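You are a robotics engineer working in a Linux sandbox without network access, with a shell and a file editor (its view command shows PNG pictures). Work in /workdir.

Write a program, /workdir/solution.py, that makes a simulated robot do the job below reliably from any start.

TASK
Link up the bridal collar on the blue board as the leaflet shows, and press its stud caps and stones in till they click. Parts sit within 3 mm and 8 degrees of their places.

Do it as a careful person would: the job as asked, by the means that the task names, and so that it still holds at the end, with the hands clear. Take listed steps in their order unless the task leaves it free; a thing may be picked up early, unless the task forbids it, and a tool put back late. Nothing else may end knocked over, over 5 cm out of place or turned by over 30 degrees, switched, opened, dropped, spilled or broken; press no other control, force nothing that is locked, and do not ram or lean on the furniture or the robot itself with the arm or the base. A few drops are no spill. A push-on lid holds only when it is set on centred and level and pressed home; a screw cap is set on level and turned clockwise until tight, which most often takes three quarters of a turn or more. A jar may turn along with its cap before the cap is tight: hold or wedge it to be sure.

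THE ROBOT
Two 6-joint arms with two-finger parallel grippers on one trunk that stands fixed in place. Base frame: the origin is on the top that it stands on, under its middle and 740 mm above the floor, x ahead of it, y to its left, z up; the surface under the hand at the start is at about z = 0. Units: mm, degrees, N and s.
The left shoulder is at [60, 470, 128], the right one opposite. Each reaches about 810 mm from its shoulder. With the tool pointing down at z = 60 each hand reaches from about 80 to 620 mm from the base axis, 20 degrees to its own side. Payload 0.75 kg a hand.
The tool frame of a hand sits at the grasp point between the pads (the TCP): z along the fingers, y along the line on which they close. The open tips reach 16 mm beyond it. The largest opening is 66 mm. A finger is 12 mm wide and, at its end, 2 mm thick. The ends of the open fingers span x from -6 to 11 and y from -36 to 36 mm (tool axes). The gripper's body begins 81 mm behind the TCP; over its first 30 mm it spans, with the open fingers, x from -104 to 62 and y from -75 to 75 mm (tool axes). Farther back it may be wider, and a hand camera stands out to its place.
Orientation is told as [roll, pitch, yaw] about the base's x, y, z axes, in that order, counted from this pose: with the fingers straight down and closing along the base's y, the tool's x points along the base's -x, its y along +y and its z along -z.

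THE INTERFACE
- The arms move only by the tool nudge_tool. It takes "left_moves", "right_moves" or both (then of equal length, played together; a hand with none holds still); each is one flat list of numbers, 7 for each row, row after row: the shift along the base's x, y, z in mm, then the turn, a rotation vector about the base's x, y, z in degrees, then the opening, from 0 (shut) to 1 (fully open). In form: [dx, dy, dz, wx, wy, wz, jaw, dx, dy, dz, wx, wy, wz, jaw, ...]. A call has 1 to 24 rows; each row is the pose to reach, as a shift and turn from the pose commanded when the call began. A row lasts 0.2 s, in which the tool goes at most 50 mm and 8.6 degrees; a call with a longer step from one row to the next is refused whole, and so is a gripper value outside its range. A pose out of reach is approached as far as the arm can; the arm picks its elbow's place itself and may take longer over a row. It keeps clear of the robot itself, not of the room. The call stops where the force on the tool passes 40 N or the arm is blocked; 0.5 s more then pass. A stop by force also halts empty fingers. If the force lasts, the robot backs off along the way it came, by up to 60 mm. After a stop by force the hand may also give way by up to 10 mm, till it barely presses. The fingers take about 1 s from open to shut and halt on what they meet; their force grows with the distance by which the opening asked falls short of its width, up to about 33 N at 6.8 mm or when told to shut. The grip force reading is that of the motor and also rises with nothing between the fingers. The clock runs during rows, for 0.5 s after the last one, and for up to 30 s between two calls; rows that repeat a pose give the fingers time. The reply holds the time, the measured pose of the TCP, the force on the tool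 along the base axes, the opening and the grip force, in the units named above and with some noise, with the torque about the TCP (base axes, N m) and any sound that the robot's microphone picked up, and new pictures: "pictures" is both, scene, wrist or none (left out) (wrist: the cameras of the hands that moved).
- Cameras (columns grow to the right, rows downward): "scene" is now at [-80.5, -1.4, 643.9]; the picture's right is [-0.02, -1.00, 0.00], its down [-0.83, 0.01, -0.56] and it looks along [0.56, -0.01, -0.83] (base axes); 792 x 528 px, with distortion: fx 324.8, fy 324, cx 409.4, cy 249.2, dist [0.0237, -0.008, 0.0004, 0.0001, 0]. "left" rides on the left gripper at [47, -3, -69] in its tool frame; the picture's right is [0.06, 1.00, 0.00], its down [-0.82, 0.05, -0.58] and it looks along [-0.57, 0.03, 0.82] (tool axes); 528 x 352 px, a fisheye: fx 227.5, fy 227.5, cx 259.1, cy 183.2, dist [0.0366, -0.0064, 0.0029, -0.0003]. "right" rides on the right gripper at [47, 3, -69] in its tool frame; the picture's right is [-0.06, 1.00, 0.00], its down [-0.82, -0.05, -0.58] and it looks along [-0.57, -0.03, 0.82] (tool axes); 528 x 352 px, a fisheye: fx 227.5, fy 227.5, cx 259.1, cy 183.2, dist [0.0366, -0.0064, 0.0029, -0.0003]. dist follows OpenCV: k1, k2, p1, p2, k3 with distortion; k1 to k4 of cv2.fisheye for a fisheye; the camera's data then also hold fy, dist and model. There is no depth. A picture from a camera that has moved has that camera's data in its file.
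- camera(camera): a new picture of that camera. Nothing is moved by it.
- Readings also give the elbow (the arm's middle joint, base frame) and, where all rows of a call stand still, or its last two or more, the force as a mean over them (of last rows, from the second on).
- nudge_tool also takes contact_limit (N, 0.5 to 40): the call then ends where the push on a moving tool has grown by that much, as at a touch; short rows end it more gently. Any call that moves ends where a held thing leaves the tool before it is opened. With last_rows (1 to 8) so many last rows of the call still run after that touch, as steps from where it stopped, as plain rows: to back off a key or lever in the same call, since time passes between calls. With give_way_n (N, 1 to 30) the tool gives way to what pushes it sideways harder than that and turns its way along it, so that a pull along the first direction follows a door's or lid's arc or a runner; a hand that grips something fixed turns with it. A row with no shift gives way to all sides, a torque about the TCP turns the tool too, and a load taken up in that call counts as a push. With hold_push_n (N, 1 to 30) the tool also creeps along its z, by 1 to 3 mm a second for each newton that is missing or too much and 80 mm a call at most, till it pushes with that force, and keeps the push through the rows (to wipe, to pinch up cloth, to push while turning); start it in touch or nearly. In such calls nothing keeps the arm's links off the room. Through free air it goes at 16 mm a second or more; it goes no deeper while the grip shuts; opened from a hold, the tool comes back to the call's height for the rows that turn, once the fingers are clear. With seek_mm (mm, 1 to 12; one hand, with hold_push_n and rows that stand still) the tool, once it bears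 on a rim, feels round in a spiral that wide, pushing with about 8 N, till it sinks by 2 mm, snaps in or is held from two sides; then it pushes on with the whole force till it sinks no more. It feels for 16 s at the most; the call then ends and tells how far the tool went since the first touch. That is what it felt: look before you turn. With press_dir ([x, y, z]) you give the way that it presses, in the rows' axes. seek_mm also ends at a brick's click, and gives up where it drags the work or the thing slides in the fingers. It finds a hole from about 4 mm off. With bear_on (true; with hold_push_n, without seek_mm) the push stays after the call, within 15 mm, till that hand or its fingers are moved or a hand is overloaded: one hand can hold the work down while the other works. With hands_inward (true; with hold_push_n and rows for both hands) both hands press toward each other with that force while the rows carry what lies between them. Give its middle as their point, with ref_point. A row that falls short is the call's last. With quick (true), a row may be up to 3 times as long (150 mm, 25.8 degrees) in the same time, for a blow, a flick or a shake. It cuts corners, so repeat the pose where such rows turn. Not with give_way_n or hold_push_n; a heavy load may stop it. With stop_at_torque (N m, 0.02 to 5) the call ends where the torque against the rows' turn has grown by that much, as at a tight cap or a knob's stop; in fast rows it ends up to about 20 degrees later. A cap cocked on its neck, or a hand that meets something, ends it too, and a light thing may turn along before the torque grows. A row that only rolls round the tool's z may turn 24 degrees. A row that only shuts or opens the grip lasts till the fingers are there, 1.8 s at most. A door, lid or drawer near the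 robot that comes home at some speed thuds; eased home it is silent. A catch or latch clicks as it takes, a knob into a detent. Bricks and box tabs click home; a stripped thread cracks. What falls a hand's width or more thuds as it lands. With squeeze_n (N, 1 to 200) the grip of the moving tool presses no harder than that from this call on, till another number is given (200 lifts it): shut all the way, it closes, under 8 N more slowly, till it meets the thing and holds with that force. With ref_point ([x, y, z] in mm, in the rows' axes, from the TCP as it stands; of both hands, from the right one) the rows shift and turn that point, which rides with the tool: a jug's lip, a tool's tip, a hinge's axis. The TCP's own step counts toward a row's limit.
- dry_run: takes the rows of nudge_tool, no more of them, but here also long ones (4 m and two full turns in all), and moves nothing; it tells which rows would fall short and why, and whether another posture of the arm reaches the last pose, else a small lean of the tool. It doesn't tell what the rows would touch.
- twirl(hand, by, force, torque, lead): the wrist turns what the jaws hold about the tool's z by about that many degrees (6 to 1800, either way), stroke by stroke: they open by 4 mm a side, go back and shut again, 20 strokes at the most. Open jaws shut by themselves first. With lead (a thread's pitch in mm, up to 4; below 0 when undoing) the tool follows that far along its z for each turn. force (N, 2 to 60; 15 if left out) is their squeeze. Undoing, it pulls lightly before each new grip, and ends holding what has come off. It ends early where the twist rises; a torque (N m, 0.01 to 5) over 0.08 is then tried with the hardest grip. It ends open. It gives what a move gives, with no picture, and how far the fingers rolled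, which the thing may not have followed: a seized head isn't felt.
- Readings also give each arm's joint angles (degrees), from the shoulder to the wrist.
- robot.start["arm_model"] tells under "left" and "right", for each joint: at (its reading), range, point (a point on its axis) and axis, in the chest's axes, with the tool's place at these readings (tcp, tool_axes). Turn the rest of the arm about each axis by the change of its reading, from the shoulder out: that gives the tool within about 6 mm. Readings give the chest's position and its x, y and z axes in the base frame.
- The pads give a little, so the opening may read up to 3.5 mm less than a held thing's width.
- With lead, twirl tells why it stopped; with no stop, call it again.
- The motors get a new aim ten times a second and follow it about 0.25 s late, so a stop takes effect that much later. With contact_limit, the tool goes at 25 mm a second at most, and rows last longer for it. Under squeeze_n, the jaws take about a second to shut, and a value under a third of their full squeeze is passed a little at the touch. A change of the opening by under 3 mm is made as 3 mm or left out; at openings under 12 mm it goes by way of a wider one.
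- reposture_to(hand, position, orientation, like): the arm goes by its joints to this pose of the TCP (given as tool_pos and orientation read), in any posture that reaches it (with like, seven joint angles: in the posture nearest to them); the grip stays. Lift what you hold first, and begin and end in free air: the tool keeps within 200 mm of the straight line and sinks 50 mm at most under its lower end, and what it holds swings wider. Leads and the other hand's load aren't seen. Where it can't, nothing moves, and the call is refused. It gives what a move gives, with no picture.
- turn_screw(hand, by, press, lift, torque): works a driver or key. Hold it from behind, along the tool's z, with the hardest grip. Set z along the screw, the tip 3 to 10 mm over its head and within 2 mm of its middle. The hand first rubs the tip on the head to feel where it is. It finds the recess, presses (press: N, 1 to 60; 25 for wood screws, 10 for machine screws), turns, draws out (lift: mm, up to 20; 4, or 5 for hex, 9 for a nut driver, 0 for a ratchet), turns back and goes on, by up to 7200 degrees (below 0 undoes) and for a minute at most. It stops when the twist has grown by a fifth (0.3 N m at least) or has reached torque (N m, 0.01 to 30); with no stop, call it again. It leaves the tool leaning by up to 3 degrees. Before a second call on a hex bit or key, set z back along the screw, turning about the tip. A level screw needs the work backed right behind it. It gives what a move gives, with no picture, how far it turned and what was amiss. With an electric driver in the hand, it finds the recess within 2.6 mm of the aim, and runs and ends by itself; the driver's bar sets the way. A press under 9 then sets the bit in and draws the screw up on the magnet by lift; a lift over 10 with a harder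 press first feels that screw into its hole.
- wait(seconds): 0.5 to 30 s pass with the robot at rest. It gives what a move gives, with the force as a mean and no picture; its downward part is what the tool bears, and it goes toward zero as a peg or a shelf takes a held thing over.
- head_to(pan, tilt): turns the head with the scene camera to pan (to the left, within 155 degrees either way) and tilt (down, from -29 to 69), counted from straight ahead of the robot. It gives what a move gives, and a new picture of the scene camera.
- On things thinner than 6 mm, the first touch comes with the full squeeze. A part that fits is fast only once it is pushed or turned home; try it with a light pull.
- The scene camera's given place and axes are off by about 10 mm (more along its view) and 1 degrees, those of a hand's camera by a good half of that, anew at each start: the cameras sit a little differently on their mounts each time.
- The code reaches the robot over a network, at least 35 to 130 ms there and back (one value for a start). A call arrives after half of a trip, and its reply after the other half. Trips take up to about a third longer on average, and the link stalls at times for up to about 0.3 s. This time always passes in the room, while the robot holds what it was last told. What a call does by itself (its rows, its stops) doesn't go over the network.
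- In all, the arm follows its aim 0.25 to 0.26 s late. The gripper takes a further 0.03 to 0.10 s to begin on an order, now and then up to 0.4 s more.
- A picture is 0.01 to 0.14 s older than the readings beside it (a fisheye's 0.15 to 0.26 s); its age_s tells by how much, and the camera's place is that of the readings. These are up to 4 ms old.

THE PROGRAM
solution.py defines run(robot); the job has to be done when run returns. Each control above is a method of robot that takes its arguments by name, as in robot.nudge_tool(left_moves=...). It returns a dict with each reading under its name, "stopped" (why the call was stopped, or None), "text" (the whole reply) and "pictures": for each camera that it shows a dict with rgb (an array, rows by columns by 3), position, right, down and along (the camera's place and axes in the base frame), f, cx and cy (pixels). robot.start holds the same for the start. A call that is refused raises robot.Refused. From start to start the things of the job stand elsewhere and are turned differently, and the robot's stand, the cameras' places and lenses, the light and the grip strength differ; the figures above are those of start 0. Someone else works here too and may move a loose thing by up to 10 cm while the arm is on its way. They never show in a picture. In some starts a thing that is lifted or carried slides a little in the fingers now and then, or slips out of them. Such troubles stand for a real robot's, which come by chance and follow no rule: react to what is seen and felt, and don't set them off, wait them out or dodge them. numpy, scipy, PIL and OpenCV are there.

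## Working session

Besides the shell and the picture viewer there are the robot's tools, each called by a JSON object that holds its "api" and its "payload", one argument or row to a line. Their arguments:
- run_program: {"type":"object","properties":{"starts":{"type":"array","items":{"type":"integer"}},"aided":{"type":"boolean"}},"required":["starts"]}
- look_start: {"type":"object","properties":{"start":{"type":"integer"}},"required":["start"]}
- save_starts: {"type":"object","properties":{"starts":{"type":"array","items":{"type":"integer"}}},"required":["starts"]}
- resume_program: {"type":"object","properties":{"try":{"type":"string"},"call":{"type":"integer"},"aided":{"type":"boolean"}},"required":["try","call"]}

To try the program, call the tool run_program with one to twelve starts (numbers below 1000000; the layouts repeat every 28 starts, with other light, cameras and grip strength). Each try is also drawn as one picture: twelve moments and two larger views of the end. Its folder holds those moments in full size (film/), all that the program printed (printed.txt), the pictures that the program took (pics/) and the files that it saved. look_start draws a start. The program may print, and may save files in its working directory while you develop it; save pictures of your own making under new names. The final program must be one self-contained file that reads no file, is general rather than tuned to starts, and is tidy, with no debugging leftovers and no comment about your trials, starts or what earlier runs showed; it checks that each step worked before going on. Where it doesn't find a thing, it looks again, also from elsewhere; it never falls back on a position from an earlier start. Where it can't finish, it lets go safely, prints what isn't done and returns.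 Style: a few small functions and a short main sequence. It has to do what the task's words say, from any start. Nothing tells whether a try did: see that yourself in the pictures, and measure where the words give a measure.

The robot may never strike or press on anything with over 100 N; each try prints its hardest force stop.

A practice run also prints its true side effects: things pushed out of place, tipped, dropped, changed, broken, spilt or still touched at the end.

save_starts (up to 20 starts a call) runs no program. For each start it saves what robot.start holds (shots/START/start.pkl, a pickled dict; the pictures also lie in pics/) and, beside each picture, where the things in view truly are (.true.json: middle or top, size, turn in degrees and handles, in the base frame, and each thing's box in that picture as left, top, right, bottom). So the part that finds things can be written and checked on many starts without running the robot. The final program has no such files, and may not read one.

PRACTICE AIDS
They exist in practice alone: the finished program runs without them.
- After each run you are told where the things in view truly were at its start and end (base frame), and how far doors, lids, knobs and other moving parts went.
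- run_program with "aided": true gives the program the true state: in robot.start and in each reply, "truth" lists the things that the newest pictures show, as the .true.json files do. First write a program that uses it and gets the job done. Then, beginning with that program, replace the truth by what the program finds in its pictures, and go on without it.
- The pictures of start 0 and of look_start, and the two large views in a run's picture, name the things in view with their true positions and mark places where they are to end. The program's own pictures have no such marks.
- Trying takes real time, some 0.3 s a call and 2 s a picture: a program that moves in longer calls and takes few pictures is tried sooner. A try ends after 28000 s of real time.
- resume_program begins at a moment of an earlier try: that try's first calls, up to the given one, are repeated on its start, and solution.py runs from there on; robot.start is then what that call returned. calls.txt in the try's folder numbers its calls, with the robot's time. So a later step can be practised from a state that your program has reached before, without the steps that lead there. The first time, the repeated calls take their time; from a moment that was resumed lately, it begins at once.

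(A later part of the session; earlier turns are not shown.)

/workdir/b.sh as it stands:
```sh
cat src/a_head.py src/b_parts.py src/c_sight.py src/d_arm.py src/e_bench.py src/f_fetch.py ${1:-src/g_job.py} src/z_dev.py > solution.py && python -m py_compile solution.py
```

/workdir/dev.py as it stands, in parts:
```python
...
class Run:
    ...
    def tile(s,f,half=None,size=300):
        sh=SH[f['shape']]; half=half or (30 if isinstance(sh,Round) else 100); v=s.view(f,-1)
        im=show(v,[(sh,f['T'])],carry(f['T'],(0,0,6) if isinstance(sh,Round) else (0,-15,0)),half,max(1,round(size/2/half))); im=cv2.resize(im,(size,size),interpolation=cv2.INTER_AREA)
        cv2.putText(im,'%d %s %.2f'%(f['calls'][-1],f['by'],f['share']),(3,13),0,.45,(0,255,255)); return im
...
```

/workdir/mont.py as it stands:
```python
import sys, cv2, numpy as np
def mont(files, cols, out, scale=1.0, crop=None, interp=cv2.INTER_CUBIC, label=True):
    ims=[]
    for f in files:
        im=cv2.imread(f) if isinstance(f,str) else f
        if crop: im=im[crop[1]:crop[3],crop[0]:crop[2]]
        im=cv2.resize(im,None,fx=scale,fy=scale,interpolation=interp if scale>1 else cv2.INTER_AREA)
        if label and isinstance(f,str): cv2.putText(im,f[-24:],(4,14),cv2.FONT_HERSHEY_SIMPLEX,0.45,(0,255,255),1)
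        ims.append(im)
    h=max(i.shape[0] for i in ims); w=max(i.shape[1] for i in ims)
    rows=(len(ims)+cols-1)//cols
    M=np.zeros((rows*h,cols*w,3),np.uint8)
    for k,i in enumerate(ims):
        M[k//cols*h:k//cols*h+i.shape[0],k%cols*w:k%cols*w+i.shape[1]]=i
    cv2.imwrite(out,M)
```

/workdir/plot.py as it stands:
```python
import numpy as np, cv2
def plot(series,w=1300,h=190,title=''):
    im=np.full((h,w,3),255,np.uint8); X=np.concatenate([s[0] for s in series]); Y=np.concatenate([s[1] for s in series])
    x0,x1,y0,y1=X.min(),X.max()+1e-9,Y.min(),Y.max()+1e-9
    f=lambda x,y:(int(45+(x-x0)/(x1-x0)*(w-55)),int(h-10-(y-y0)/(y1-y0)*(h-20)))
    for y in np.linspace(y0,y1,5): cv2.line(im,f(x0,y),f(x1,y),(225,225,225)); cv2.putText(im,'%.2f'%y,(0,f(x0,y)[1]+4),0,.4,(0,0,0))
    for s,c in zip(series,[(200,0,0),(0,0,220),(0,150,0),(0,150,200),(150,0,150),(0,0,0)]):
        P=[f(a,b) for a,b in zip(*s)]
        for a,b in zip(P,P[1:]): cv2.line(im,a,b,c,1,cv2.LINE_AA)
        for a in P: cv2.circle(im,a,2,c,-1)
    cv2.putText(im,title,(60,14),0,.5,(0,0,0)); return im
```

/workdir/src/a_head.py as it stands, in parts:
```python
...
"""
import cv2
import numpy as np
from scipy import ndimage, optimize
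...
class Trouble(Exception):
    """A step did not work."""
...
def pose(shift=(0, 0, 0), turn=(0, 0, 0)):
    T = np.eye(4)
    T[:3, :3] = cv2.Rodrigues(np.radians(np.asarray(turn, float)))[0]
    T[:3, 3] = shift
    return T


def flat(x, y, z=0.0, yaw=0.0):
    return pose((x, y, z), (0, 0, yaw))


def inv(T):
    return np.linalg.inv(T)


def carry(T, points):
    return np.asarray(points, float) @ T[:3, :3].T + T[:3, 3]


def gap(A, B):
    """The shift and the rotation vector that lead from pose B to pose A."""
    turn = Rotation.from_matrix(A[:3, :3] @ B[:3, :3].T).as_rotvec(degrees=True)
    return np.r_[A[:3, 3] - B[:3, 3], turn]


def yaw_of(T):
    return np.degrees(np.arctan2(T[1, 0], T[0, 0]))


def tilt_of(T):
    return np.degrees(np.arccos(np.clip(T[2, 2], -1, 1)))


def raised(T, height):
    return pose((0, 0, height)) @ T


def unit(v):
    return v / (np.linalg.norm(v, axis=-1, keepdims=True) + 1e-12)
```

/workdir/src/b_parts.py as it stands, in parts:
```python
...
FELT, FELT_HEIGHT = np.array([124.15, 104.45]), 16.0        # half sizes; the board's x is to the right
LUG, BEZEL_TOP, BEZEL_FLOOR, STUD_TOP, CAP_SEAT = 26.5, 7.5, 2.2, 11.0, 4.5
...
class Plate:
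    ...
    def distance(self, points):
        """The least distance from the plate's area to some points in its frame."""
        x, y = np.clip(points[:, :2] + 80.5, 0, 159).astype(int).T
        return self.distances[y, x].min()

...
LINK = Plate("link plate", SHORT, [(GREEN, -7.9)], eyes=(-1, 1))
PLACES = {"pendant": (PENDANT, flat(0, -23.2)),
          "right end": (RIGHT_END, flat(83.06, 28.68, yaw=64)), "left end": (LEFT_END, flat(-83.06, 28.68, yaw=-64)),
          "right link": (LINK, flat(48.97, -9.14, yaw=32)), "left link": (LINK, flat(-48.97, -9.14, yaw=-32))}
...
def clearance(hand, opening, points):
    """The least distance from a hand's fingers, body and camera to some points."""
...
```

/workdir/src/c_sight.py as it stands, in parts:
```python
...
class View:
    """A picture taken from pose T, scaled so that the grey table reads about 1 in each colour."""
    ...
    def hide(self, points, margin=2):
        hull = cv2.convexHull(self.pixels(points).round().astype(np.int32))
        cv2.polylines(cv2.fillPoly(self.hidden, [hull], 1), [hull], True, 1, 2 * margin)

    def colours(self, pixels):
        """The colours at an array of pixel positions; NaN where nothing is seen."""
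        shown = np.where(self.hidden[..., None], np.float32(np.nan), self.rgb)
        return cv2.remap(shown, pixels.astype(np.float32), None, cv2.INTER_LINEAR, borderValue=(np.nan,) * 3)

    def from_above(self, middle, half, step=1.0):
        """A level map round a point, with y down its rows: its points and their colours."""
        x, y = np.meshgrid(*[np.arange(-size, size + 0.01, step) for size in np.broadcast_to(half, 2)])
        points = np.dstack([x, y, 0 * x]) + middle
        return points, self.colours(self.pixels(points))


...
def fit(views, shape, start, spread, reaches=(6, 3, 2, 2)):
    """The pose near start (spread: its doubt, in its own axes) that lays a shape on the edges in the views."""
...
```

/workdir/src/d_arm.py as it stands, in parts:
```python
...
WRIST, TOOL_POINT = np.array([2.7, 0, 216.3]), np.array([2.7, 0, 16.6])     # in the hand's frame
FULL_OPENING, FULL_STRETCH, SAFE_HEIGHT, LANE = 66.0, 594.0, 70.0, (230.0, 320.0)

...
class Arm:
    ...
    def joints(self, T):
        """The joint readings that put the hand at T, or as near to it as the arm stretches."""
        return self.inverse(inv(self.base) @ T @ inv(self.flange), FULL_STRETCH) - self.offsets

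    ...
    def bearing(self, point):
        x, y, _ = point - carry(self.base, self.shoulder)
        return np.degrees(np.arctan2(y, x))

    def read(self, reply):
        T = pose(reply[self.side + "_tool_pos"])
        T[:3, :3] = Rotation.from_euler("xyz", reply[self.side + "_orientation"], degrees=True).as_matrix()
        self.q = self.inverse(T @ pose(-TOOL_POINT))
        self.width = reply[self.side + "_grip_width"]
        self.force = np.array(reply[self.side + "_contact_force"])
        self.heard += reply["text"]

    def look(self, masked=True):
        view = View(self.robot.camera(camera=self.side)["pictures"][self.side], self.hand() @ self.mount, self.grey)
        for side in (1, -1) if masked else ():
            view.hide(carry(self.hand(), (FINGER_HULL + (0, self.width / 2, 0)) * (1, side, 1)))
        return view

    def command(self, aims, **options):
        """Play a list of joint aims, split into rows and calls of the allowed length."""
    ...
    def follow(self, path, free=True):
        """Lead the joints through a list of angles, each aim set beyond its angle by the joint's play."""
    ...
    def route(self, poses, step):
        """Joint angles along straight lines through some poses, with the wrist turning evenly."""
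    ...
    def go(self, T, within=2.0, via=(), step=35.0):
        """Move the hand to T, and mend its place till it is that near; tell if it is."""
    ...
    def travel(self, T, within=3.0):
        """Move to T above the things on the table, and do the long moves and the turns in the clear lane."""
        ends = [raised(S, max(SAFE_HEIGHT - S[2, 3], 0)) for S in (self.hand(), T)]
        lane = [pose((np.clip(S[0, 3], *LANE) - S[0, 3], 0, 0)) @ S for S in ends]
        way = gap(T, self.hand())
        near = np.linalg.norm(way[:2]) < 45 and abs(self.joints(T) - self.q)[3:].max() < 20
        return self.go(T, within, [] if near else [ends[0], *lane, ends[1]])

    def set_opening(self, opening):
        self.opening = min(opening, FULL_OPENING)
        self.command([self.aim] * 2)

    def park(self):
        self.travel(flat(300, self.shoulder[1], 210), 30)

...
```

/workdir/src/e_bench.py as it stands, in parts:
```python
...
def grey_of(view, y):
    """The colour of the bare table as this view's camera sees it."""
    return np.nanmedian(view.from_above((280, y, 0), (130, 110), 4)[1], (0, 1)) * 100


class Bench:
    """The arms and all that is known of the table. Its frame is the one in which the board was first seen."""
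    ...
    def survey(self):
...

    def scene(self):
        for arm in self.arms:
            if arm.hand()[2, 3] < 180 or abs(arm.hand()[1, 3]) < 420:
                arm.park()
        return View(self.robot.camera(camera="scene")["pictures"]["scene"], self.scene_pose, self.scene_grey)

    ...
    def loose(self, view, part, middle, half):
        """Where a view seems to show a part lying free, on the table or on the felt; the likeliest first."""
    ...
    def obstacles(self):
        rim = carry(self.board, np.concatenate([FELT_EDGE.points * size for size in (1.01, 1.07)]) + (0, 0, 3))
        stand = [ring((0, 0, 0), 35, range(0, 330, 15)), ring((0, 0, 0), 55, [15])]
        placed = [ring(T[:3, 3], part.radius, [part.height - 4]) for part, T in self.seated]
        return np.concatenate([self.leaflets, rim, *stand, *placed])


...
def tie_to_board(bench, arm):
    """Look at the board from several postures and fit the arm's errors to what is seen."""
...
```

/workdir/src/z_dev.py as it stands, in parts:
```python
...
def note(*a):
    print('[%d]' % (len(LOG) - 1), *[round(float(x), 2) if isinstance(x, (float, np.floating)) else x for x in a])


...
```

```bash
cd /workdir && python - <<'E'
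p='src/a_head.py'; s=open(p).read()
s=s.replace('''def unit(v):''','''def backed(T, length):
    return T @ pose((0, 0, length))


def unit(v):''')
open(p,'w').write(s)

p='src/d_arm.py'; s=open(p).read()
s=s.replace("ends = [raised(S, max(SAFE_HEIGHT - S[2, 3], 0)) for S in (self.hand(), T)]","ends = [backed(S, max(SAFE_HEIGHT - S[2, 3], 0) / S[2, 2]) for S in (self.hand(), T)]")
s=s.replace('''    def set_opening(self, opening):''','''    def bear(self, T, force):
        """Aim the hand down at T so that it would press straight down with that force there."""
        goal = self.joints(T)
        way = np.sign(goal - self.joints(raised(T, 5)))
        rise = np.array([self.hand(goal + 0.01 * turn)[2, 3] - self.hand(goal)[2, 3] for turn in np.eye(6)]) / 0.01
        aim = goal + self.play[:, 0] + way * (0, 1, 1, 0, 1, 0) * self.play[:, 1] - np.degrees(rise) * force / STIFFNESS
        self.command([*np.linspace(self.aim, aim, 4)[1:], aim])

    def set_opening(self, opening):''')
s=s.replace("FULL_OPENING, FULL_STRETCH,","STIFFNESS = np.array([6000, 6000, 6000, 1000, 1000, 1000])                 # N mm for a degree\nFULL_OPENING, FULL_STRETCH,")
open(p,'w').write(s)

p='src/e_bench.py'; s=open(p).read()
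s=s.replace("return np.concatenate([self.leaflets, rim, *stand, *placed])","""spikes = [carry(T, plate.spikes) for plate, T in self.laid.values()]
        return np.concatenate([self.leaflets, rim, carry(self.arms[0].base, np.concatenate(stand)), *placed, *spikes])

    def free_spots(self, part):
        \"\"\"Poses in which a part can lie on the felt, clear of the collar and of the pins round its marks.\"\"\"
        taken = [(plate, inv(place)) for name, (plate, place) in PLACES.items() if plate is not LINK or name in self.laid]
        for x, y, yaw in np.ndindex(23, 19, 12):
            T = flat(10 * x - 110, 10 * y - 90, 0, 30 * yaw)
            rim = carry(T, np.insert(part.rim, 2, 0, 1))
            if (abs(rim[:, :2]) < FELT - 8).all() and min(plate.distance(carry(S, rim)) for plate, S in taken) > 8:
                yield self.board @ T

    def refresh(self, view, *others):
        \"\"\"Measure the laid plates anew, each with all else that lies in the way blanked out.\"\"\"
        for name, (plate, T) in self.laid.items():
            rest = [thing for other, thing in self.laid.items() if other != name]
            S, share = fit([view.without(rest + self.seated + list(others))], plate, T, (1, 1, 0.3, 0.3, 0.3, 1), (3, 2, 2))
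            note("refresh", name, gap(S, T), share)
            if share > 0.7:
                self.laid[name] = plate, flat(*S[:2, 3], FELT_HEIGHT, yaw_of(S))""")
open(p,'w').write(s)

p='src/c_sight.py'; s=open(p).read()
s=s.replace('''    def colours(self, pixels):''','''    def without(self, things):
        view = copy.copy(self)
        view.hidden = self.hidden.copy()
        for part, T in things:
            for hull in part.hulls:
                view.hide(carry(T, hull))
        return view

    def colours(self, pixels):''')
open(p,'w').write(s)
p='src/a_head.py'; s=open(p).read()
s=s.replace('import cv2\n','import copy\n\nimport cv2\n')
open(p,'w').write(s)
E
cat > src/f_fetch.py <<'E'

# ---------------------------------------------------------------- fetching a part

UNFIT = 50.0


def strain(arm, hand, opening, obstacles):
    """How awkward a hand pose is; UNFIT or more where it is out of reach or touches something."""
    stretch, roll = arm.stretch(raised(hand, 15)), abs(arm.joints(hand)[5])
    out = (hand[:3, 3] - carry(arm.base, arm.shoulder))[:2]
    off_base = np.linalg.norm(out) - 100 - 35 * np.exp(-3.3 * hand[:2, 2] @ unit(out)) - 37 * min(roll / 45, 1)
    room = min(clearance(hand, opening, obstacles), off_base)
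    beyond = max(stretch - FULL_STRETCH, roll - 165, -room, 0)
    return (0.15 * max(stretch - 560, 0) + 0.006 * roll + 0.1 * np.clip(10 - room, 0, 10) ** 2 + 0.2 * tilt_of(hand)
            + (UNFIT + beyond) * (beyond > 0))


def near(points, T):
    return np.r_[points[np.linalg.norm(points - T[:3, 3], axis=1) < 280], [(0, 0, -999)]]


def best_place(arm, part, held, places, obstacles):
    """The least strain with which the held part is put at one of some places, and that place."""
    return min(((strain(arm, T @ inv(held), part.width + 6, obstacles), T) for T in places), key=lambda pair: pair[0])


def best_grasp(bench, arm, part, T, clutter, places, most_lean):
    """The strain and the pose in the hand of the best grasp on a part at T that also suits one of some places."""
    grip, obstacles = carry(T, part.grip), bench.obstacles()
    around, there = near(np.concatenate([obstacles, carry(T, part.spikes), clutter]), T), near(obstacles, bench.board)
    hands = [flat(*grip + (0, 0, abs(lean) / 15), arm.bearing(grip) + yaw) @ pose(turn=(0, lean, 0))
             for lean in range(-most_lean, most_lean + 1, 10) for yaw in range(0, 360, 15)]
    best = np.inf, None
    for cost, hand in sorted(((strain(arm, hand, part.width + 12, around), hand) for hand in hands), key=lambda pair: pair[0]):
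        if cost < min(best[0], UNFIT) or best[1] is None:
            best = min(best, (cost + best_place(arm, part, inv(hand) @ T, places, there)[0], inv(hand) @ T), key=lambda pair: pair[0])
    return best


def plan(bench, part, T, places, clutter=np.zeros((0, 3)), arms=None):
    """The best way to take a part from T: the arm, the part's pose in its hand, and where it can go from there.

    That is one of its places, or else a spot on the felt from which the arm nearest to those can take it upright.
    """
    def reach(arm, S):
        return arm.stretch(S @ flat(*part.grip))
    arms = [arm for arm in arms or bench.arms]
    ways = [(*best_grasp(bench, arm, part, T, clutter, places, 20), arm, places) for arm in arms]
    if min(way[0] for way in ways) > 9:
        taker = min(bench.arms, key=lambda arm: reach(arm, places[0]))
        spots = list(bench.free_spots(part))
        for arm in arms:
            good = sorted(spots, key=lambda S: max(reach(arm, S), reach(taker, S) + 20))[:48]
            cost, held = best_grasp(bench, arm, part, T, clutter, good, 50)
            ways.append((cost + 7, held, arm, good))
    cost, held, arm, goals = min(ways, key=lambda way: way[0])
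    note("plan", part.name, arm.side, cost, "lean", tilt_of(held), "direct" if goals is places else "relay")
    return cost, arm, held, goals


def measure(view, part, T, doubt=3.0):
    """The pose of a part that lies near T, or None."""
    if isinstance(part, Plate):
        T, share = fit([view], part, T, (doubt, doubt, 1.5, 1, 1, doubt))
    else:
        T, share = fit([view], part, T, (doubt, doubt, 0, 0, 0, 0))
    note("measure", part.name, gap(T, np.eye(4)), share)
    return T if share > 0.72 else None


def clutter_round(view, part, T):
    """Points on whatever stands near a part."""
    for hull in part.hulls:
        view.hide(carry(T, hull), 5)
    points, colours = view.from_above(T[:3, 3] + (0, 0, 6), 45)
    odd = np.nan_to_num(colours - np.nanmedian(colours, (0, 1)))
    standing = ndimage.binary_opening((np.ptp(odd, axis=-1) > 0.22) | (odd.min(-1) > 0.35), np.ones((4, 4)))
    return points[::2, ::2][standing[::2, ::2]] + (0, 0, 6)


def inspect(bench, part, T, places):
    """Look at the spot T from close by; the arm that looked, the part's pose and the clutter round it, or None."""
    _, arm, held, _ = plan(bench, part, T, places)
    bench.make_way(arm)
    arm.opening = FULL_OPENING
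    arm.travel(backed(T @ inv(held), 60), 8)
    view = arm.look()
    for guess in bench.loose(view, part, T[:2, 3], 90)[:2]:
        seen = measure(view, part, guess)
        if seen is not None:
            return arm, seen, clutter_round(view, part, seen)


def in_hand(arm, part, held, view=None):
    """The pose of the held part in the hand as it is now."""
    if arm.width < part.width - 4:
        raise Trouble(f"the {part.name} is not in the fingers")
    spread = (1.5, 1, 1.5, 2, 4, 3) if isinstance(part, Plate) else (1, 0.3, 0.2, 0, 0, 0)
    T, share = fit([view or arm.look()], part, arm.hand() @ held, spread)
    note("in hand", part.name, gap(inv(arm.hand()) @ T, held), share, arm.width)
    if share < 0.4:
        raise Trouble(f"the {part.name} has shifted in the fingers")
    return inv(arm.hand()) @ T


def pick(arm, part, T, held):
    """Take the part at T and lift it; its pose in the hand."""
    arm.opening = part.width + 12
    arm.travel(backed(T @ inv(held), 20), 2)
    for within in (1.2, None):
        T = measure(arm.look(), part, T)
        if T is None:
            raise Trouble(f"the {part.name} is no longer there")
        if within:
            arm.go(T @ inv(held), within, step=10)
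    note("at grasp", gap(inv(arm.hand()) @ T, held))
    arm.set_opening(0)
    held = in_hand(arm, part, inv(arm.hand()) @ T)
    arm.go(raised(arm.hand(), 25), 10, step=10)
    return in_hand(arm, part, held)


def let_go(arm):
    arm.set_opening(arm.width + 8)
    arm.go(raised(arm.hand(), 30), 10, step=10)


def set_down(arm, part, held, T, within=0.8):
    """Carry the held part to T, lower it there and let go."""
    arm.travel(raised(T, 24) @ inv(held), 2)
    held = in_hand(arm, part, held)
    ok = arm.go(raised(T, 7) @ inv(held), within, step=10)
    note("above", ok, gap(arm.hand() @ held, T))
    arm.follow(arm.route([raised(T, 0.3) @ inv(held)], 2.5), free=False)
    note("down", gap(arm.hand() @ held, T), arm.force)
    let_go(arm)


def fetch(bench, part, places):
    """Find a part and bring it into a hand that reaches its place; that arm, the part's pose in it and the place."""
    guesses = bench.loose(bench.scene(), part, (290, 0), (340, 560))[:4]
    for _ in range(3):
        seen = next(filter(None, (inspect(bench, part, T, places) for T in guesses)), None)
        if not seen:
            raise Trouble(f"the {part.name} was not found")
        arm, T, clutter = seen
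        cost, arm, held, goals = plan(bench, part, T, places, clutter, [arm])
        if cost >= UNFIT:
            raise Trouble(f"no way to grip the {part.name}")
        held = pick(arm, part, T, held)
        place = best_place(arm, part, held, goals, bench.obstacles())[1]
        if goals is places:
            return arm, held, place
        set_down(arm, part, held, place, 2)
        guesses = [place]
    raise Trouble(f"the {part.name} could not be brought to its place")

E
cat > src/g_job.py <<'E'

# ---------------------------------------------------------------- the job

def link_place(bench, name):
    """Where a link is to go, by the studs as they stand."""
    T = bench.board @ PLACES[name][1]
    studs = np.array([(S @ seat)[:3, 3] for plate, S in bench.laid.values() for _, seat in plate.studs])
    a, b = (studs[np.linalg.norm(studs - carry(T, (side * LUG, 0, 0)), axis=1).argmin()] for side in (-1, 1))
    note("studs apart", np.linalg.norm(a - b))
    return flat(*(a + b)[:2] / 2, FELT_HEIGHT, np.degrees(np.arctan2(*(b - a)[1::-1])))


def check_laid(bench, arm, name, place):
    part = PLACES[name][0]
    arm.set_opening(FULL_OPENING)
    T = measure(arm.look().without(bench.laid.values()), part, place)
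    note("LAID", name, gap(T, place), gap(inv(bench.board) @ T, PLACES[name][1]))
    bench.laid[name] = part, flat(*T[:2, 3], FELT_HEIGHT, yaw_of(T))


def lay_plate(bench, name):
    part = PLACES[name][0]
    arm, held, place = fetch(bench, part, [bench.board @ PLACES[name][1]])
    set_down(arm, part, held, place)
    check_laid(bench, arm, name, place)


def lay_link(bench, name):
    arm, held, place = fetch(bench, LINK, [link_place(bench, name)])
    arm.travel(raised(place, 30) @ inv(held), 2)
    view = arm.look()
    held = in_hand(arm, LINK, held, view.without(bench.laid.values()))
    bench.refresh(view, (LINK, arm.hand() @ held))
    place = link_place(bench, name)
    ok = arm.go(raised(place, 12) @ inv(held), 0.8, step=10)
    note("above", ok, gap(arm.hand() @ held, place))
    for height in (6, 3, 0.3):
        arm.follow(arm.route([raised(place, height) @ inv(held)], 2.5), free=False)
        note("down", gap(arm.hand() @ held, place), arm.force)
    held = in_hand(arm, LINK, held, arm.look().without(bench.laid.values()))
    note("down", gap(arm.hand() @ held, place))
    let_go(arm)
    check_laid(bench, arm, name, place)


def press_in(bench, name, part, seat):
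    places = [bench.laid[name][1] @ seat @ flat(0, 0, 0, yaw) for yaw in range(0, 360, 15)]
    arm, held, place = fetch(bench, part, places)
    arm.travel(raised(place, 22) @ inv(held), 2)
    view = arm.look()
    held = in_hand(arm, part, held, view)
    bench.refresh(view, (part, arm.hand() @ held))
    place = flat(*(bench.laid[name][1] @ seat)[:3, 3], yaw_of(place))
    ok = arm.go(raised(place, 9) @ inv(held), 0.7, step=10)
    note("above", ok, gap(arm.hand() @ held, place))
    view = arm.look()
    arm.follow(arm.route([raised(place, 2) @ inv(held)], 2.5), free=False)
    note("down", gap(arm.hand() @ held, place), arm.force)
    arm.heard = ""
    for force in (0, 5, 10, 15, 20, 25):
        arm.bear(place @ inv(held), force)
        note("bear", force, gap(arm.hand() @ held, place), arm.force, arm.width)
        if "click" in arm.heard:
            break
    in_hand(arm, part, held)
    arm.bear(place @ inv(held), 0)
    let_go(arm)
    arm.set_opening(FULL_OPENING)
    measure(arm.look(), part, place)
    note("SEATED", part.name, gap(place, np.eye(4)))
    bench.seated.append((part, place))


def run(robot):
    bench = Bench(robot)
    bench.survey()
    for arm in bench.arms:
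        arm.grey = grey_of(arm.look(), 0.75 * arm.shoulder[1])
        tie_to_board(bench, arm)
        arm.park()
    for name, (plate, _) in PLACES.items():
        (lay_link if plate is LINK else lay_plate)(bench, name)
    for kind in ("studs", "bezels"):
        for name, (plate, _) in PLACES.items():
            for part, seat in getattr(plate, kind):
                try:
                    press_in(bench, name, part, seat)
                except Trouble as why:
                    print("TROUBLE", why)
                    for arm in bench.arms:
                        let_go(arm)
    bench.scene()

E
python - <<'E'
p='/workdir/src/e_bench.py'; s=open(p).read()
a=s.index('    def scene(self'); b=s.index('        return View(self.robot.camera')
s=s[:a]+'''    def make_way(self, worker=None):
        for arm in self.arms:
            if arm is not worker and (arm.hand()[2, 3] < 180 or abs(arm.hand()[1, 3]) < 420):
                arm.park()

    def scene(self):
        self.make_way()
'''+s[b:]
open(p,'w').write(s)
E
sh b.sh
```

```text
(no output)
```

{"api": "run_program", "payload": {
  "starts": [1]
}}

```text
start 1: the program crashed; ended at 100 s after 54 calls; force stops 0; side effects: none; picture: runs/017_start1/film.png
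truly, at the start (base frame, mm): long pendant plate middle [220.0, 197.0, 6.0], turned -148.0 degrees; left end plate middle [428.0, 313.0, 5.0], turned 163.0 degrees; right end plate middle [344.0, 181.0, 5.0], turned -86.0 degrees; link plate middle [116.0, 322.0, 4.0], turned 134.0 degrees; link plate middle [295.0, 315.0, 4.0], turned 77.0 degrees; stud cap middle [396.0, 43.0, 6.0], turned 116.0 degrees; stud cap middle [294.0, -386.0, 6.0], turned 29.0 degrees; stud cap middle [204.0, -455.0, 6.0], turned -76.0 degrees; stud cap middle [285.0, -262.0, 6.0], turned 41.0 degrees; red cabochon middle [190.0, -292.0, 8.0], turned 132.0 degrees; white cabochon middle [392.0, -131.0, 7.0], turned 101.0 degrees; white cabochon middle [392.0, -233.0, 7.0], turned 54.0 degrees; green cabochon middle [404.0, -300.0, 8.0], turned 71.0 degrees; green cabochon middle [256.0, -211.0, 8.0], turned 42.0 degrees; blue cabochon middle [263.0, -327.0, 8.0], turned -10.0 degrees; blue cabochon middle [331.0, -216.0, 8.0], turned 89.0 degrees
truly, at the end (base frame, mm): long pendant plate middle [216.0, 199.0, 6.0], turned -143.0 degrees; left end plate middle [428.0, 313.0, 5.0], turned 163.0 degrees; right end plate middle [344.0, 181.0, 5.0], turned -86.0 degrees; link plate middle [116.0, 322.0, 4.0], turned 134.0 degrees; link plate middle [295.0, 315.0, 4.0], turned 77.0 degrees; stud cap middle [396.0, 43.0, 6.0], turned 116.0 degrees; stud cap middle [294.0, -386.0, 6.0], turned 29.0 degrees; stud cap middle [204.0, -455.0, 6.0], turned -76.0 degrees; stud cap middle [285.0, -262.0, 6.0], turned 41.0 degrees; red cabochon middle [190.0, -292.0, 8.0], turned 132.0 degrees; white cabochon middle [392.0, -131.0, 7.0], turned 101.0 degrees; white cabochon middle [392.0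, -233.0, 7.0], turned 54.0 degrees; green cabochon middle [404.0, -300.0, 8.0], turned 71.0 degrees; green cabochon middle [256.0, -211.0, 8.0], turned 42.0 degrees; blue cabochon middle [263.0, -327.0, 8.0], turned -10.0 degrees; blue cabochon middle [331.0, -216.0, 8.0], turned 89.0 degrees
[23] calibrated left 8 1.19 [ 7.03 -2.53 -2.06  0.    0.    1.33] [ 0.   -0.13 -0.32 -2.3   0.29  0.  ] [-0.52  0.29  1.6  -0.24 -0.21 -1.88]
[43] calibrated right 8 2.68 [ 0.51 -6.47 -0.89  0.    0.    0.77] [ 0.   -0.14 -0.06  0.43 -0.53  0.  ] [-0.55  0.22  1.15  0.23 -0.06 -0.53]
[45] plan pendant plate left 0.96 lean 0.0 direct
[47] measure pendant plate [ 236.19  168.48   -0.29    0.02   -0.36 -147.14] 0.96
[47] plan pendant plate left 1.03 lean 0.27 direct
[49] measure pendant plate [ 236.14  168.7     0.21   -0.21    0.26 -147.15] 0.96
[51] measure pendant plate [ 236.14  168.69    0.14   -0.43    0.85 -147.16] 0.92
[51] at grasp [ 0.61 -0.05  0.95 -0.33  0.47 -0.13]
[53] in hand pendant plate [0.06 1.28 0.32 0.69 0.02 1.46] 0.91 15.1
  [54 t=99.8] ['stopped in row 4 (left hand): the held thing left the tool; the commanded pose is now the measured one']
cpu 4.4
Traceback (most recent call last):
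  File "solution.py", line 956, in run
    _run(_Rec(robot))
    ~~~~^^^^^^^^^^^^^
  File "solution.py", line 894, in run
    (lay_link if plate is LINK else lay_plate)(bench, name)
    ~~~~~~~~~~~~~~~~~~~~~~~~~~~~~~~~~~~~~~~~~~^^^^^^^^^^^^^
  File "solution.py", line 835, in lay_plate
    arm, held, place = fetch(bench, part, [bench.board @ PLACES[name][1]])
                       ~~~~~^^^^^^^^^^^^^^^^^^^^^^^^^^^^^^^^^^^^^^^^^^^^^^
  File "solution.py", line 805, in fetch
    held = pick(arm, part, T, held)
  File "solution.py", line 774, in pick
    arm.go(raised(arm.hand(), 25), 10, step=10)
    ~~~~~~^^^^^^^^^^^^^^^^^^^^^^^^^^^^^^^^^^^^^
  File "solution.py", line 497, in go
    self.follow(self.route([*via, T], step))
    ~~~~~~~~~~~^^^^^^^^^^^^^^^^^^^^^^^^^^^^^
  File "solution.py", line 468, in follow
    self.command(aims + aims[-1:])
    ~~~~~~~~~~~~^^^^^^^^^^^^^^^^^^
  File "solution.py", line 458, in command
    raise Trouble(f"the {self.side} arm was stopped: {reply['stopped']}")
<run_path>.Trouble: the left arm was stopped: stopped in row 4 (left hand): the held thing left the tool; the commanded pose is now the measured one
```

```bash
cd /workdir && cat > /tmp/a.py <<'E'
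exec(open('dev.py').read())
R=Run('017')
mont([R.tile(f,size=420) for f in R.fits if f['by'] in('measure','in_hand')],4,'v/a.png',1)
for i in (52,54): print(R.log[i][2]['text']); print(np.reshape(R.log[i][1]['left_moves'],(-1,7)))
E
python /tmp/a.py
```

```text
t: 97.8
left_tool_pos: [222.1, 195.6, 17.6]
left_orientation: [2.1, 0.8, -60.1]
left_contact_force: [-0.7, 0.0, 10.0]
left_mean force: [-0.12, -0.44, 8.42]
left_wrist_torque: [0.11, 0.05, 0.02]
left_grip_width: 15.1
left_finger_force: 33.0
left_joint angles: [60.8, 7.5, 0.0, 124.4, -2.8, 49.0, 2.5]
left_elbow: [107.9, 384.1, 418.0]
right_tool_pos: [296.2, -478.0, 230.6]
right_orientation: [-2.3, 0.3, -2.2]
right_contact_force: [-2.1, 0.4, -1.1]
right_mean force: [-1.86, 0.37, -1.29]
right_wrist_torque: [-0.02, -0.06, 0.05]
right_grip_width: 66.0
right_finger_force: 0.1
right_joint angles: [0.0, -23.0, 0.0, 112.5, -2.3, 90.9, 2.1]
right_elbow: [-3.0, -470.2, 427.0]
left joints allow a turn about the tool's z of: [170.0, -170.0]
chest position: [0.1, 0.2, 128.1]
chest axes: [[1.0, 0.0, 0.0001], [0.0, 1.0, 0.0001], [-0.0001, -0.0001, 1.0]]
head pan, tilt: [-0.1, 62.0]
[[0. 0. 0. 0. 0. 0. 0.]
 [0. 0. 0. 0. 0. 0. 0.]]
t: 99.8
left_tool_pos: [220.8, 196.0, 42.4]
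left_orientation: [1.9, 0.5, -60.0]
left_contact_force: [2.4, -2.8, 0.6]
left_wrist_torque: [0.14, 0.1, -0.01]
left_grip_width: 0.0
left_finger_force: 25.7
left_joint angles: [60.8, 4.0, 0.0, 123.1, -2.3, 53.5, 2.1]
left_elbow: [98.9, 399.8, 423.1]
right_tool_pos: [296.3, -478.0, 230.7]
right_orientation: [-2.3, 0.2, -2.2]
right_contact_force: [-1.8, -0.2, -2.2]
right_wrist_torque: [0.02, -0.14, -0.02]
right_grip_width: 66.0
right_finger_force: 0.1
right_joint angles: [0.0, -23.0, 0.0, 112.5, -2.3, 90.9, 2.1]
right_elbow: [-3.0, -470.2, 427.0]
left joints allow a turn about the tool's z of: [170.0, -170.0]
chest position: [0.1, 0.2, 128.1]
chest axes: [[1.0, 0.0, 0.0], [0.0, 1.0, 0.0], [0.0, 0.0, 1.0]]
head pan, tilt: [-0.1, 62.0]
stopped in row 4 (left hand): the held thing left the tool; the commanded pose is now the measured one
[[ 2.06 -5.91 23.04 -2.49 -1.04  0.03  0.  ]
 [ 2.06 -5.7  31.41 -2.48 -1.07  0.07  0.  ]
 [ 2.05 -5.48 39.79 -2.47 -1.1   0.11  0.  ]
 [ 2.05 -5.48 39.79 -2.47 -1.1   0.11  0.  ]]
```

View /workdir/v/a.png

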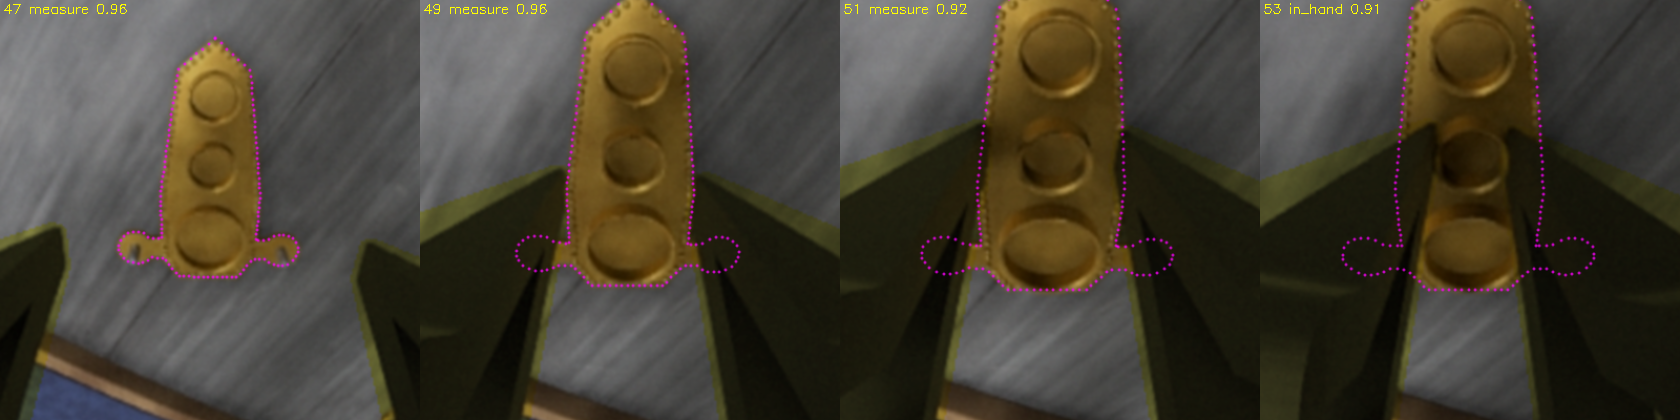

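```bash
cd /workdir && python - <<'E'
p='src/g_job.py'; s=open(p).read()
a=s.index('def run(robot)')
s=s[:a]+'''def persist(bench, step, *args):
    for _ in range(3):
        try:
            return step(bench, *args)
        except Trouble as why:
            note("TROUBLE", why)
            for arm in bench.arms:
                if arm.hand()[2, 3] < 180:
                    let_go(arm)


def run(robot):
    bench = Bench(robot)
    bench.survey()
    for arm in bench.arms:
        arm.grey = grey_of(arm.look(), 0.75 * arm.shoulder[1])
        tie_to_board(bench, arm)
        arm.park()
    for name, (plate, _) in PLACES.items():
        persist(bench, lay_link if plate is LINK else lay_plate, name)
    for kind in ("studs", "bezels"):
        for name, (plate, _) in PLACES.items():
            for part, seat in getattr(plate, kind):
                persist(bench, press_in, name, part, seat)
    bench.scene()

'''
s=s.replace('''    T = measure(arm.look().without(bench.laid.values()), part, place)
''','''    T = measure(arm.look().without(bench.laid.values()), part, place)
    if T is None:
        raise Trouble(f"the {name} is not in its place")
''')
open(p,'w').write(s)
E
sh b.sh
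```

```text
(no output)
```

{"api": "run_program", "payload": {
  "starts": [1]
}}

```text
start 1: the program ran to its end; ended at 1008 s after 671 calls; force stops 0; side effects: none; picture: runs/018_start1/film.png
truly, at the start (base frame, mm): long pendant plate middle [220.0, 197.0, 6.0], turned -148.0 degrees; left end plate middle [428.0, 313.0, 5.0], turned 163.0 degrees; right end plate middle [344.0, 181.0, 5.0], turned -86.0 degrees; link plate middle [116.0, 322.0, 4.0], turned 134.0 degrees; link plate middle [295.0, 315.0, 4.0], turned 77.0 degrees; stud cap middle [396.0, 43.0, 6.0], turned 116.0 degrees; stud cap middle [294.0, -386.0, 6.0], turned 29.0 degrees; stud cap middle [204.0, -455.0, 6.0], turned -76.0 degrees; stud cap middle [285.0, -262.0, 6.0], turned 41.0 degrees; red cabochon middle [190.0, -292.0, 8.0], turned 132.0 degrees; white cabochon middle [392.0, -131.0, 7.0], turned 101.0 degrees; white cabochon middle [392.0, -233.0, 7.0], turned 54.0 degrees; green cabochon middle [404.0, -300.0, 8.0], turned 71.0 degrees; green cabochon middle [256.0, -211.0, 8.0], turned 42.0 degrees; blue cabochon middle [263.0, -327.0, 8.0], turned -10.0 degrees; blue cabochon middle [331.0, -216.0, 8.0], turned 89.0 degrees
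truly, at the end (base frame, mm): long pendant plate middle [196.0, -31.0, 22.0], turned -91.0 degrees; left end plate middle [291.0, 66.0, 21.0], turned -155.0 degrees; right end plate middle [291.0, -126.0, 21.0], turned -23.0 degrees; link plate middle [230.0, -87.0, 20.0], turned -59.0 degrees; link plate middle [230.0, 25.0, 20.0], turned -121.0 degrees; stud cap middle [396.0, 43.0, 6.0], turned 116.0 degrees; stud cap middle [294.0, -386.0, 6.0], turned 29.0 degrees; stud cap middle [172.0, 11.0, 22.0], turned -166.0 degrees; stud cap middle [285.0, -262.0, 6.0], turned 41.0 degrees; red cabochon middle [190.0, -292.0, 8.0], turned 132.0 degrees; white cabochon middle [194.0, -30.0, 26.0], turned 31.0 degrees; white cabochon middle [392.0, -233.0, 7.0], turned 54.0 degrees; green cabochon middle [404.0, -300.0, 8.0], turned 71.0 degrees; green cabochon middle [234.0, -84.0, 26.0], turned 90.0 degrees; blue cabochon middle [276.0, 60.0, 27.0], turned 17.0 degrees; blue cabochon middle [275.0, -120.0, 26.0], turned 97.0 degrees
fresh pendant [ 0.41 -0.89 -0.05  0.03  0.02 -0.16] 0.81
[625] refresh right end [-0.71 -0.35 -0.08  0.05  0.15  0.82] 0.95
[625] refresh left end [0. 0. 0. 0. 0. 0.] 0.0
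[625] refresh right link [-0.29 -0.33  0.09 -0.    0.02 -0.17] 0.95
[625] refresh left link [ 0.73  0.38  0.06  0.07 -0.01 -0.01] 0.81
[628] above True [ 0.16  0.03  8.56 -0.18 -0.05  0.43]
[630] down [ 1.21  0.3   2.35  0.25 -0.16  0.12] [-0.5  0.6  2.4]
[631] bear 0 [ 0.88 -0.11  0.65  0.23 -0.06  0.12] [-0.2  1.   4.5] 16.9
[632] bear 5 [ 0.94  0.1   0.35  0.27 -0.26  0.02] [ 0.4 -0.1 11.8] 16.9
  [633 t=939.1] ['heard: snap']
[633] bear 10 [ 0.54  0.4  -0.15  0.27 -0.25  0.02] [ 1.2  0.7 11.7] 16.9
  [634 t=940.5] ['heard: pop']
[634] bear 15 [ 0.44  0.2  -0.15  0.27 -0.25  0.02] [-1.  -2.  12.9] 16.9
[635] bear 20 [ 0.31  0.19 -0.15  0.25 -0.16  0.02] [-1.2 -4.  18.1] 16.9
[636] bear 25 [ 0.31  0.09 -0.25  0.25 -0.16  0.02] [ 0.3  0.  23.7] 16.9
[637] in hand green stone [-0.22  0.18 -0.06  0.   -0.    0.  ] 0.58 16.9
  [639 t=947.0] ['heard: snap']
[642] measure green stone [236.77 -86.44  18.2    0.     0.    48.46] 0.73
[642] SEATED green stone [237.34 -85.01  18.2    0.     0.    48.46]
[644] plan green stone right 0.44 lean 0.0 direct
[646] measure green stone [ 409.98 -299.25    0.      0.      0.      0.  ] 0.55
[646] measure green stone [ 400. -389.    0.    0.    0.    0.] 0.0
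[646] plan green stone left 0.22 lean 0.0 direct
[649] measure green stone [346.43 484.19   0.     0.     0.     0.  ] 0.18
[649] measure green stone [257.5 553.    0.    0.    0.    0. ] 0.0
[649] TROUBLE the green stone was not found
[653] plan green stone right 0.45 lean 0.0 direct
[655] measure green stone [ 410.29 -298.93    0.      0.      0.      0.  ] 0.6
[655] measure green stone [ 493. -314.    0.    0.    0.    0.] 0.0
[655] plan green stone left 0.22 lean 0.0 direct
[658] measure green stone [347.02 483.54   0.     0.     0.     0.  ] 0.2
[658] measure green stone [437.5 428.5   0.    0.    0.    0. ] 0.0
[658] TROUBLE the green stone was not found
[662] plan green stone right 0.44 lean 0.0 direct
[664] measure green stone [ 410.37 -299.15    0.      0.      0.      0.  ] 0.58
[664] measure green stone [ 454.  -315.5    0.     0.     0.     0. ] 0.0
[664] plan green stone left 0.22 lean 0.0 direct
[667] measure green stone [346.62 484.17   0.     0.     0.     0.  ] 0.22
[667] measure green stone [419.5 512.5   0.    0.    0.    0. ] 0.0
[667] TROUBLE the green stone was not found
cpu 53.7
```

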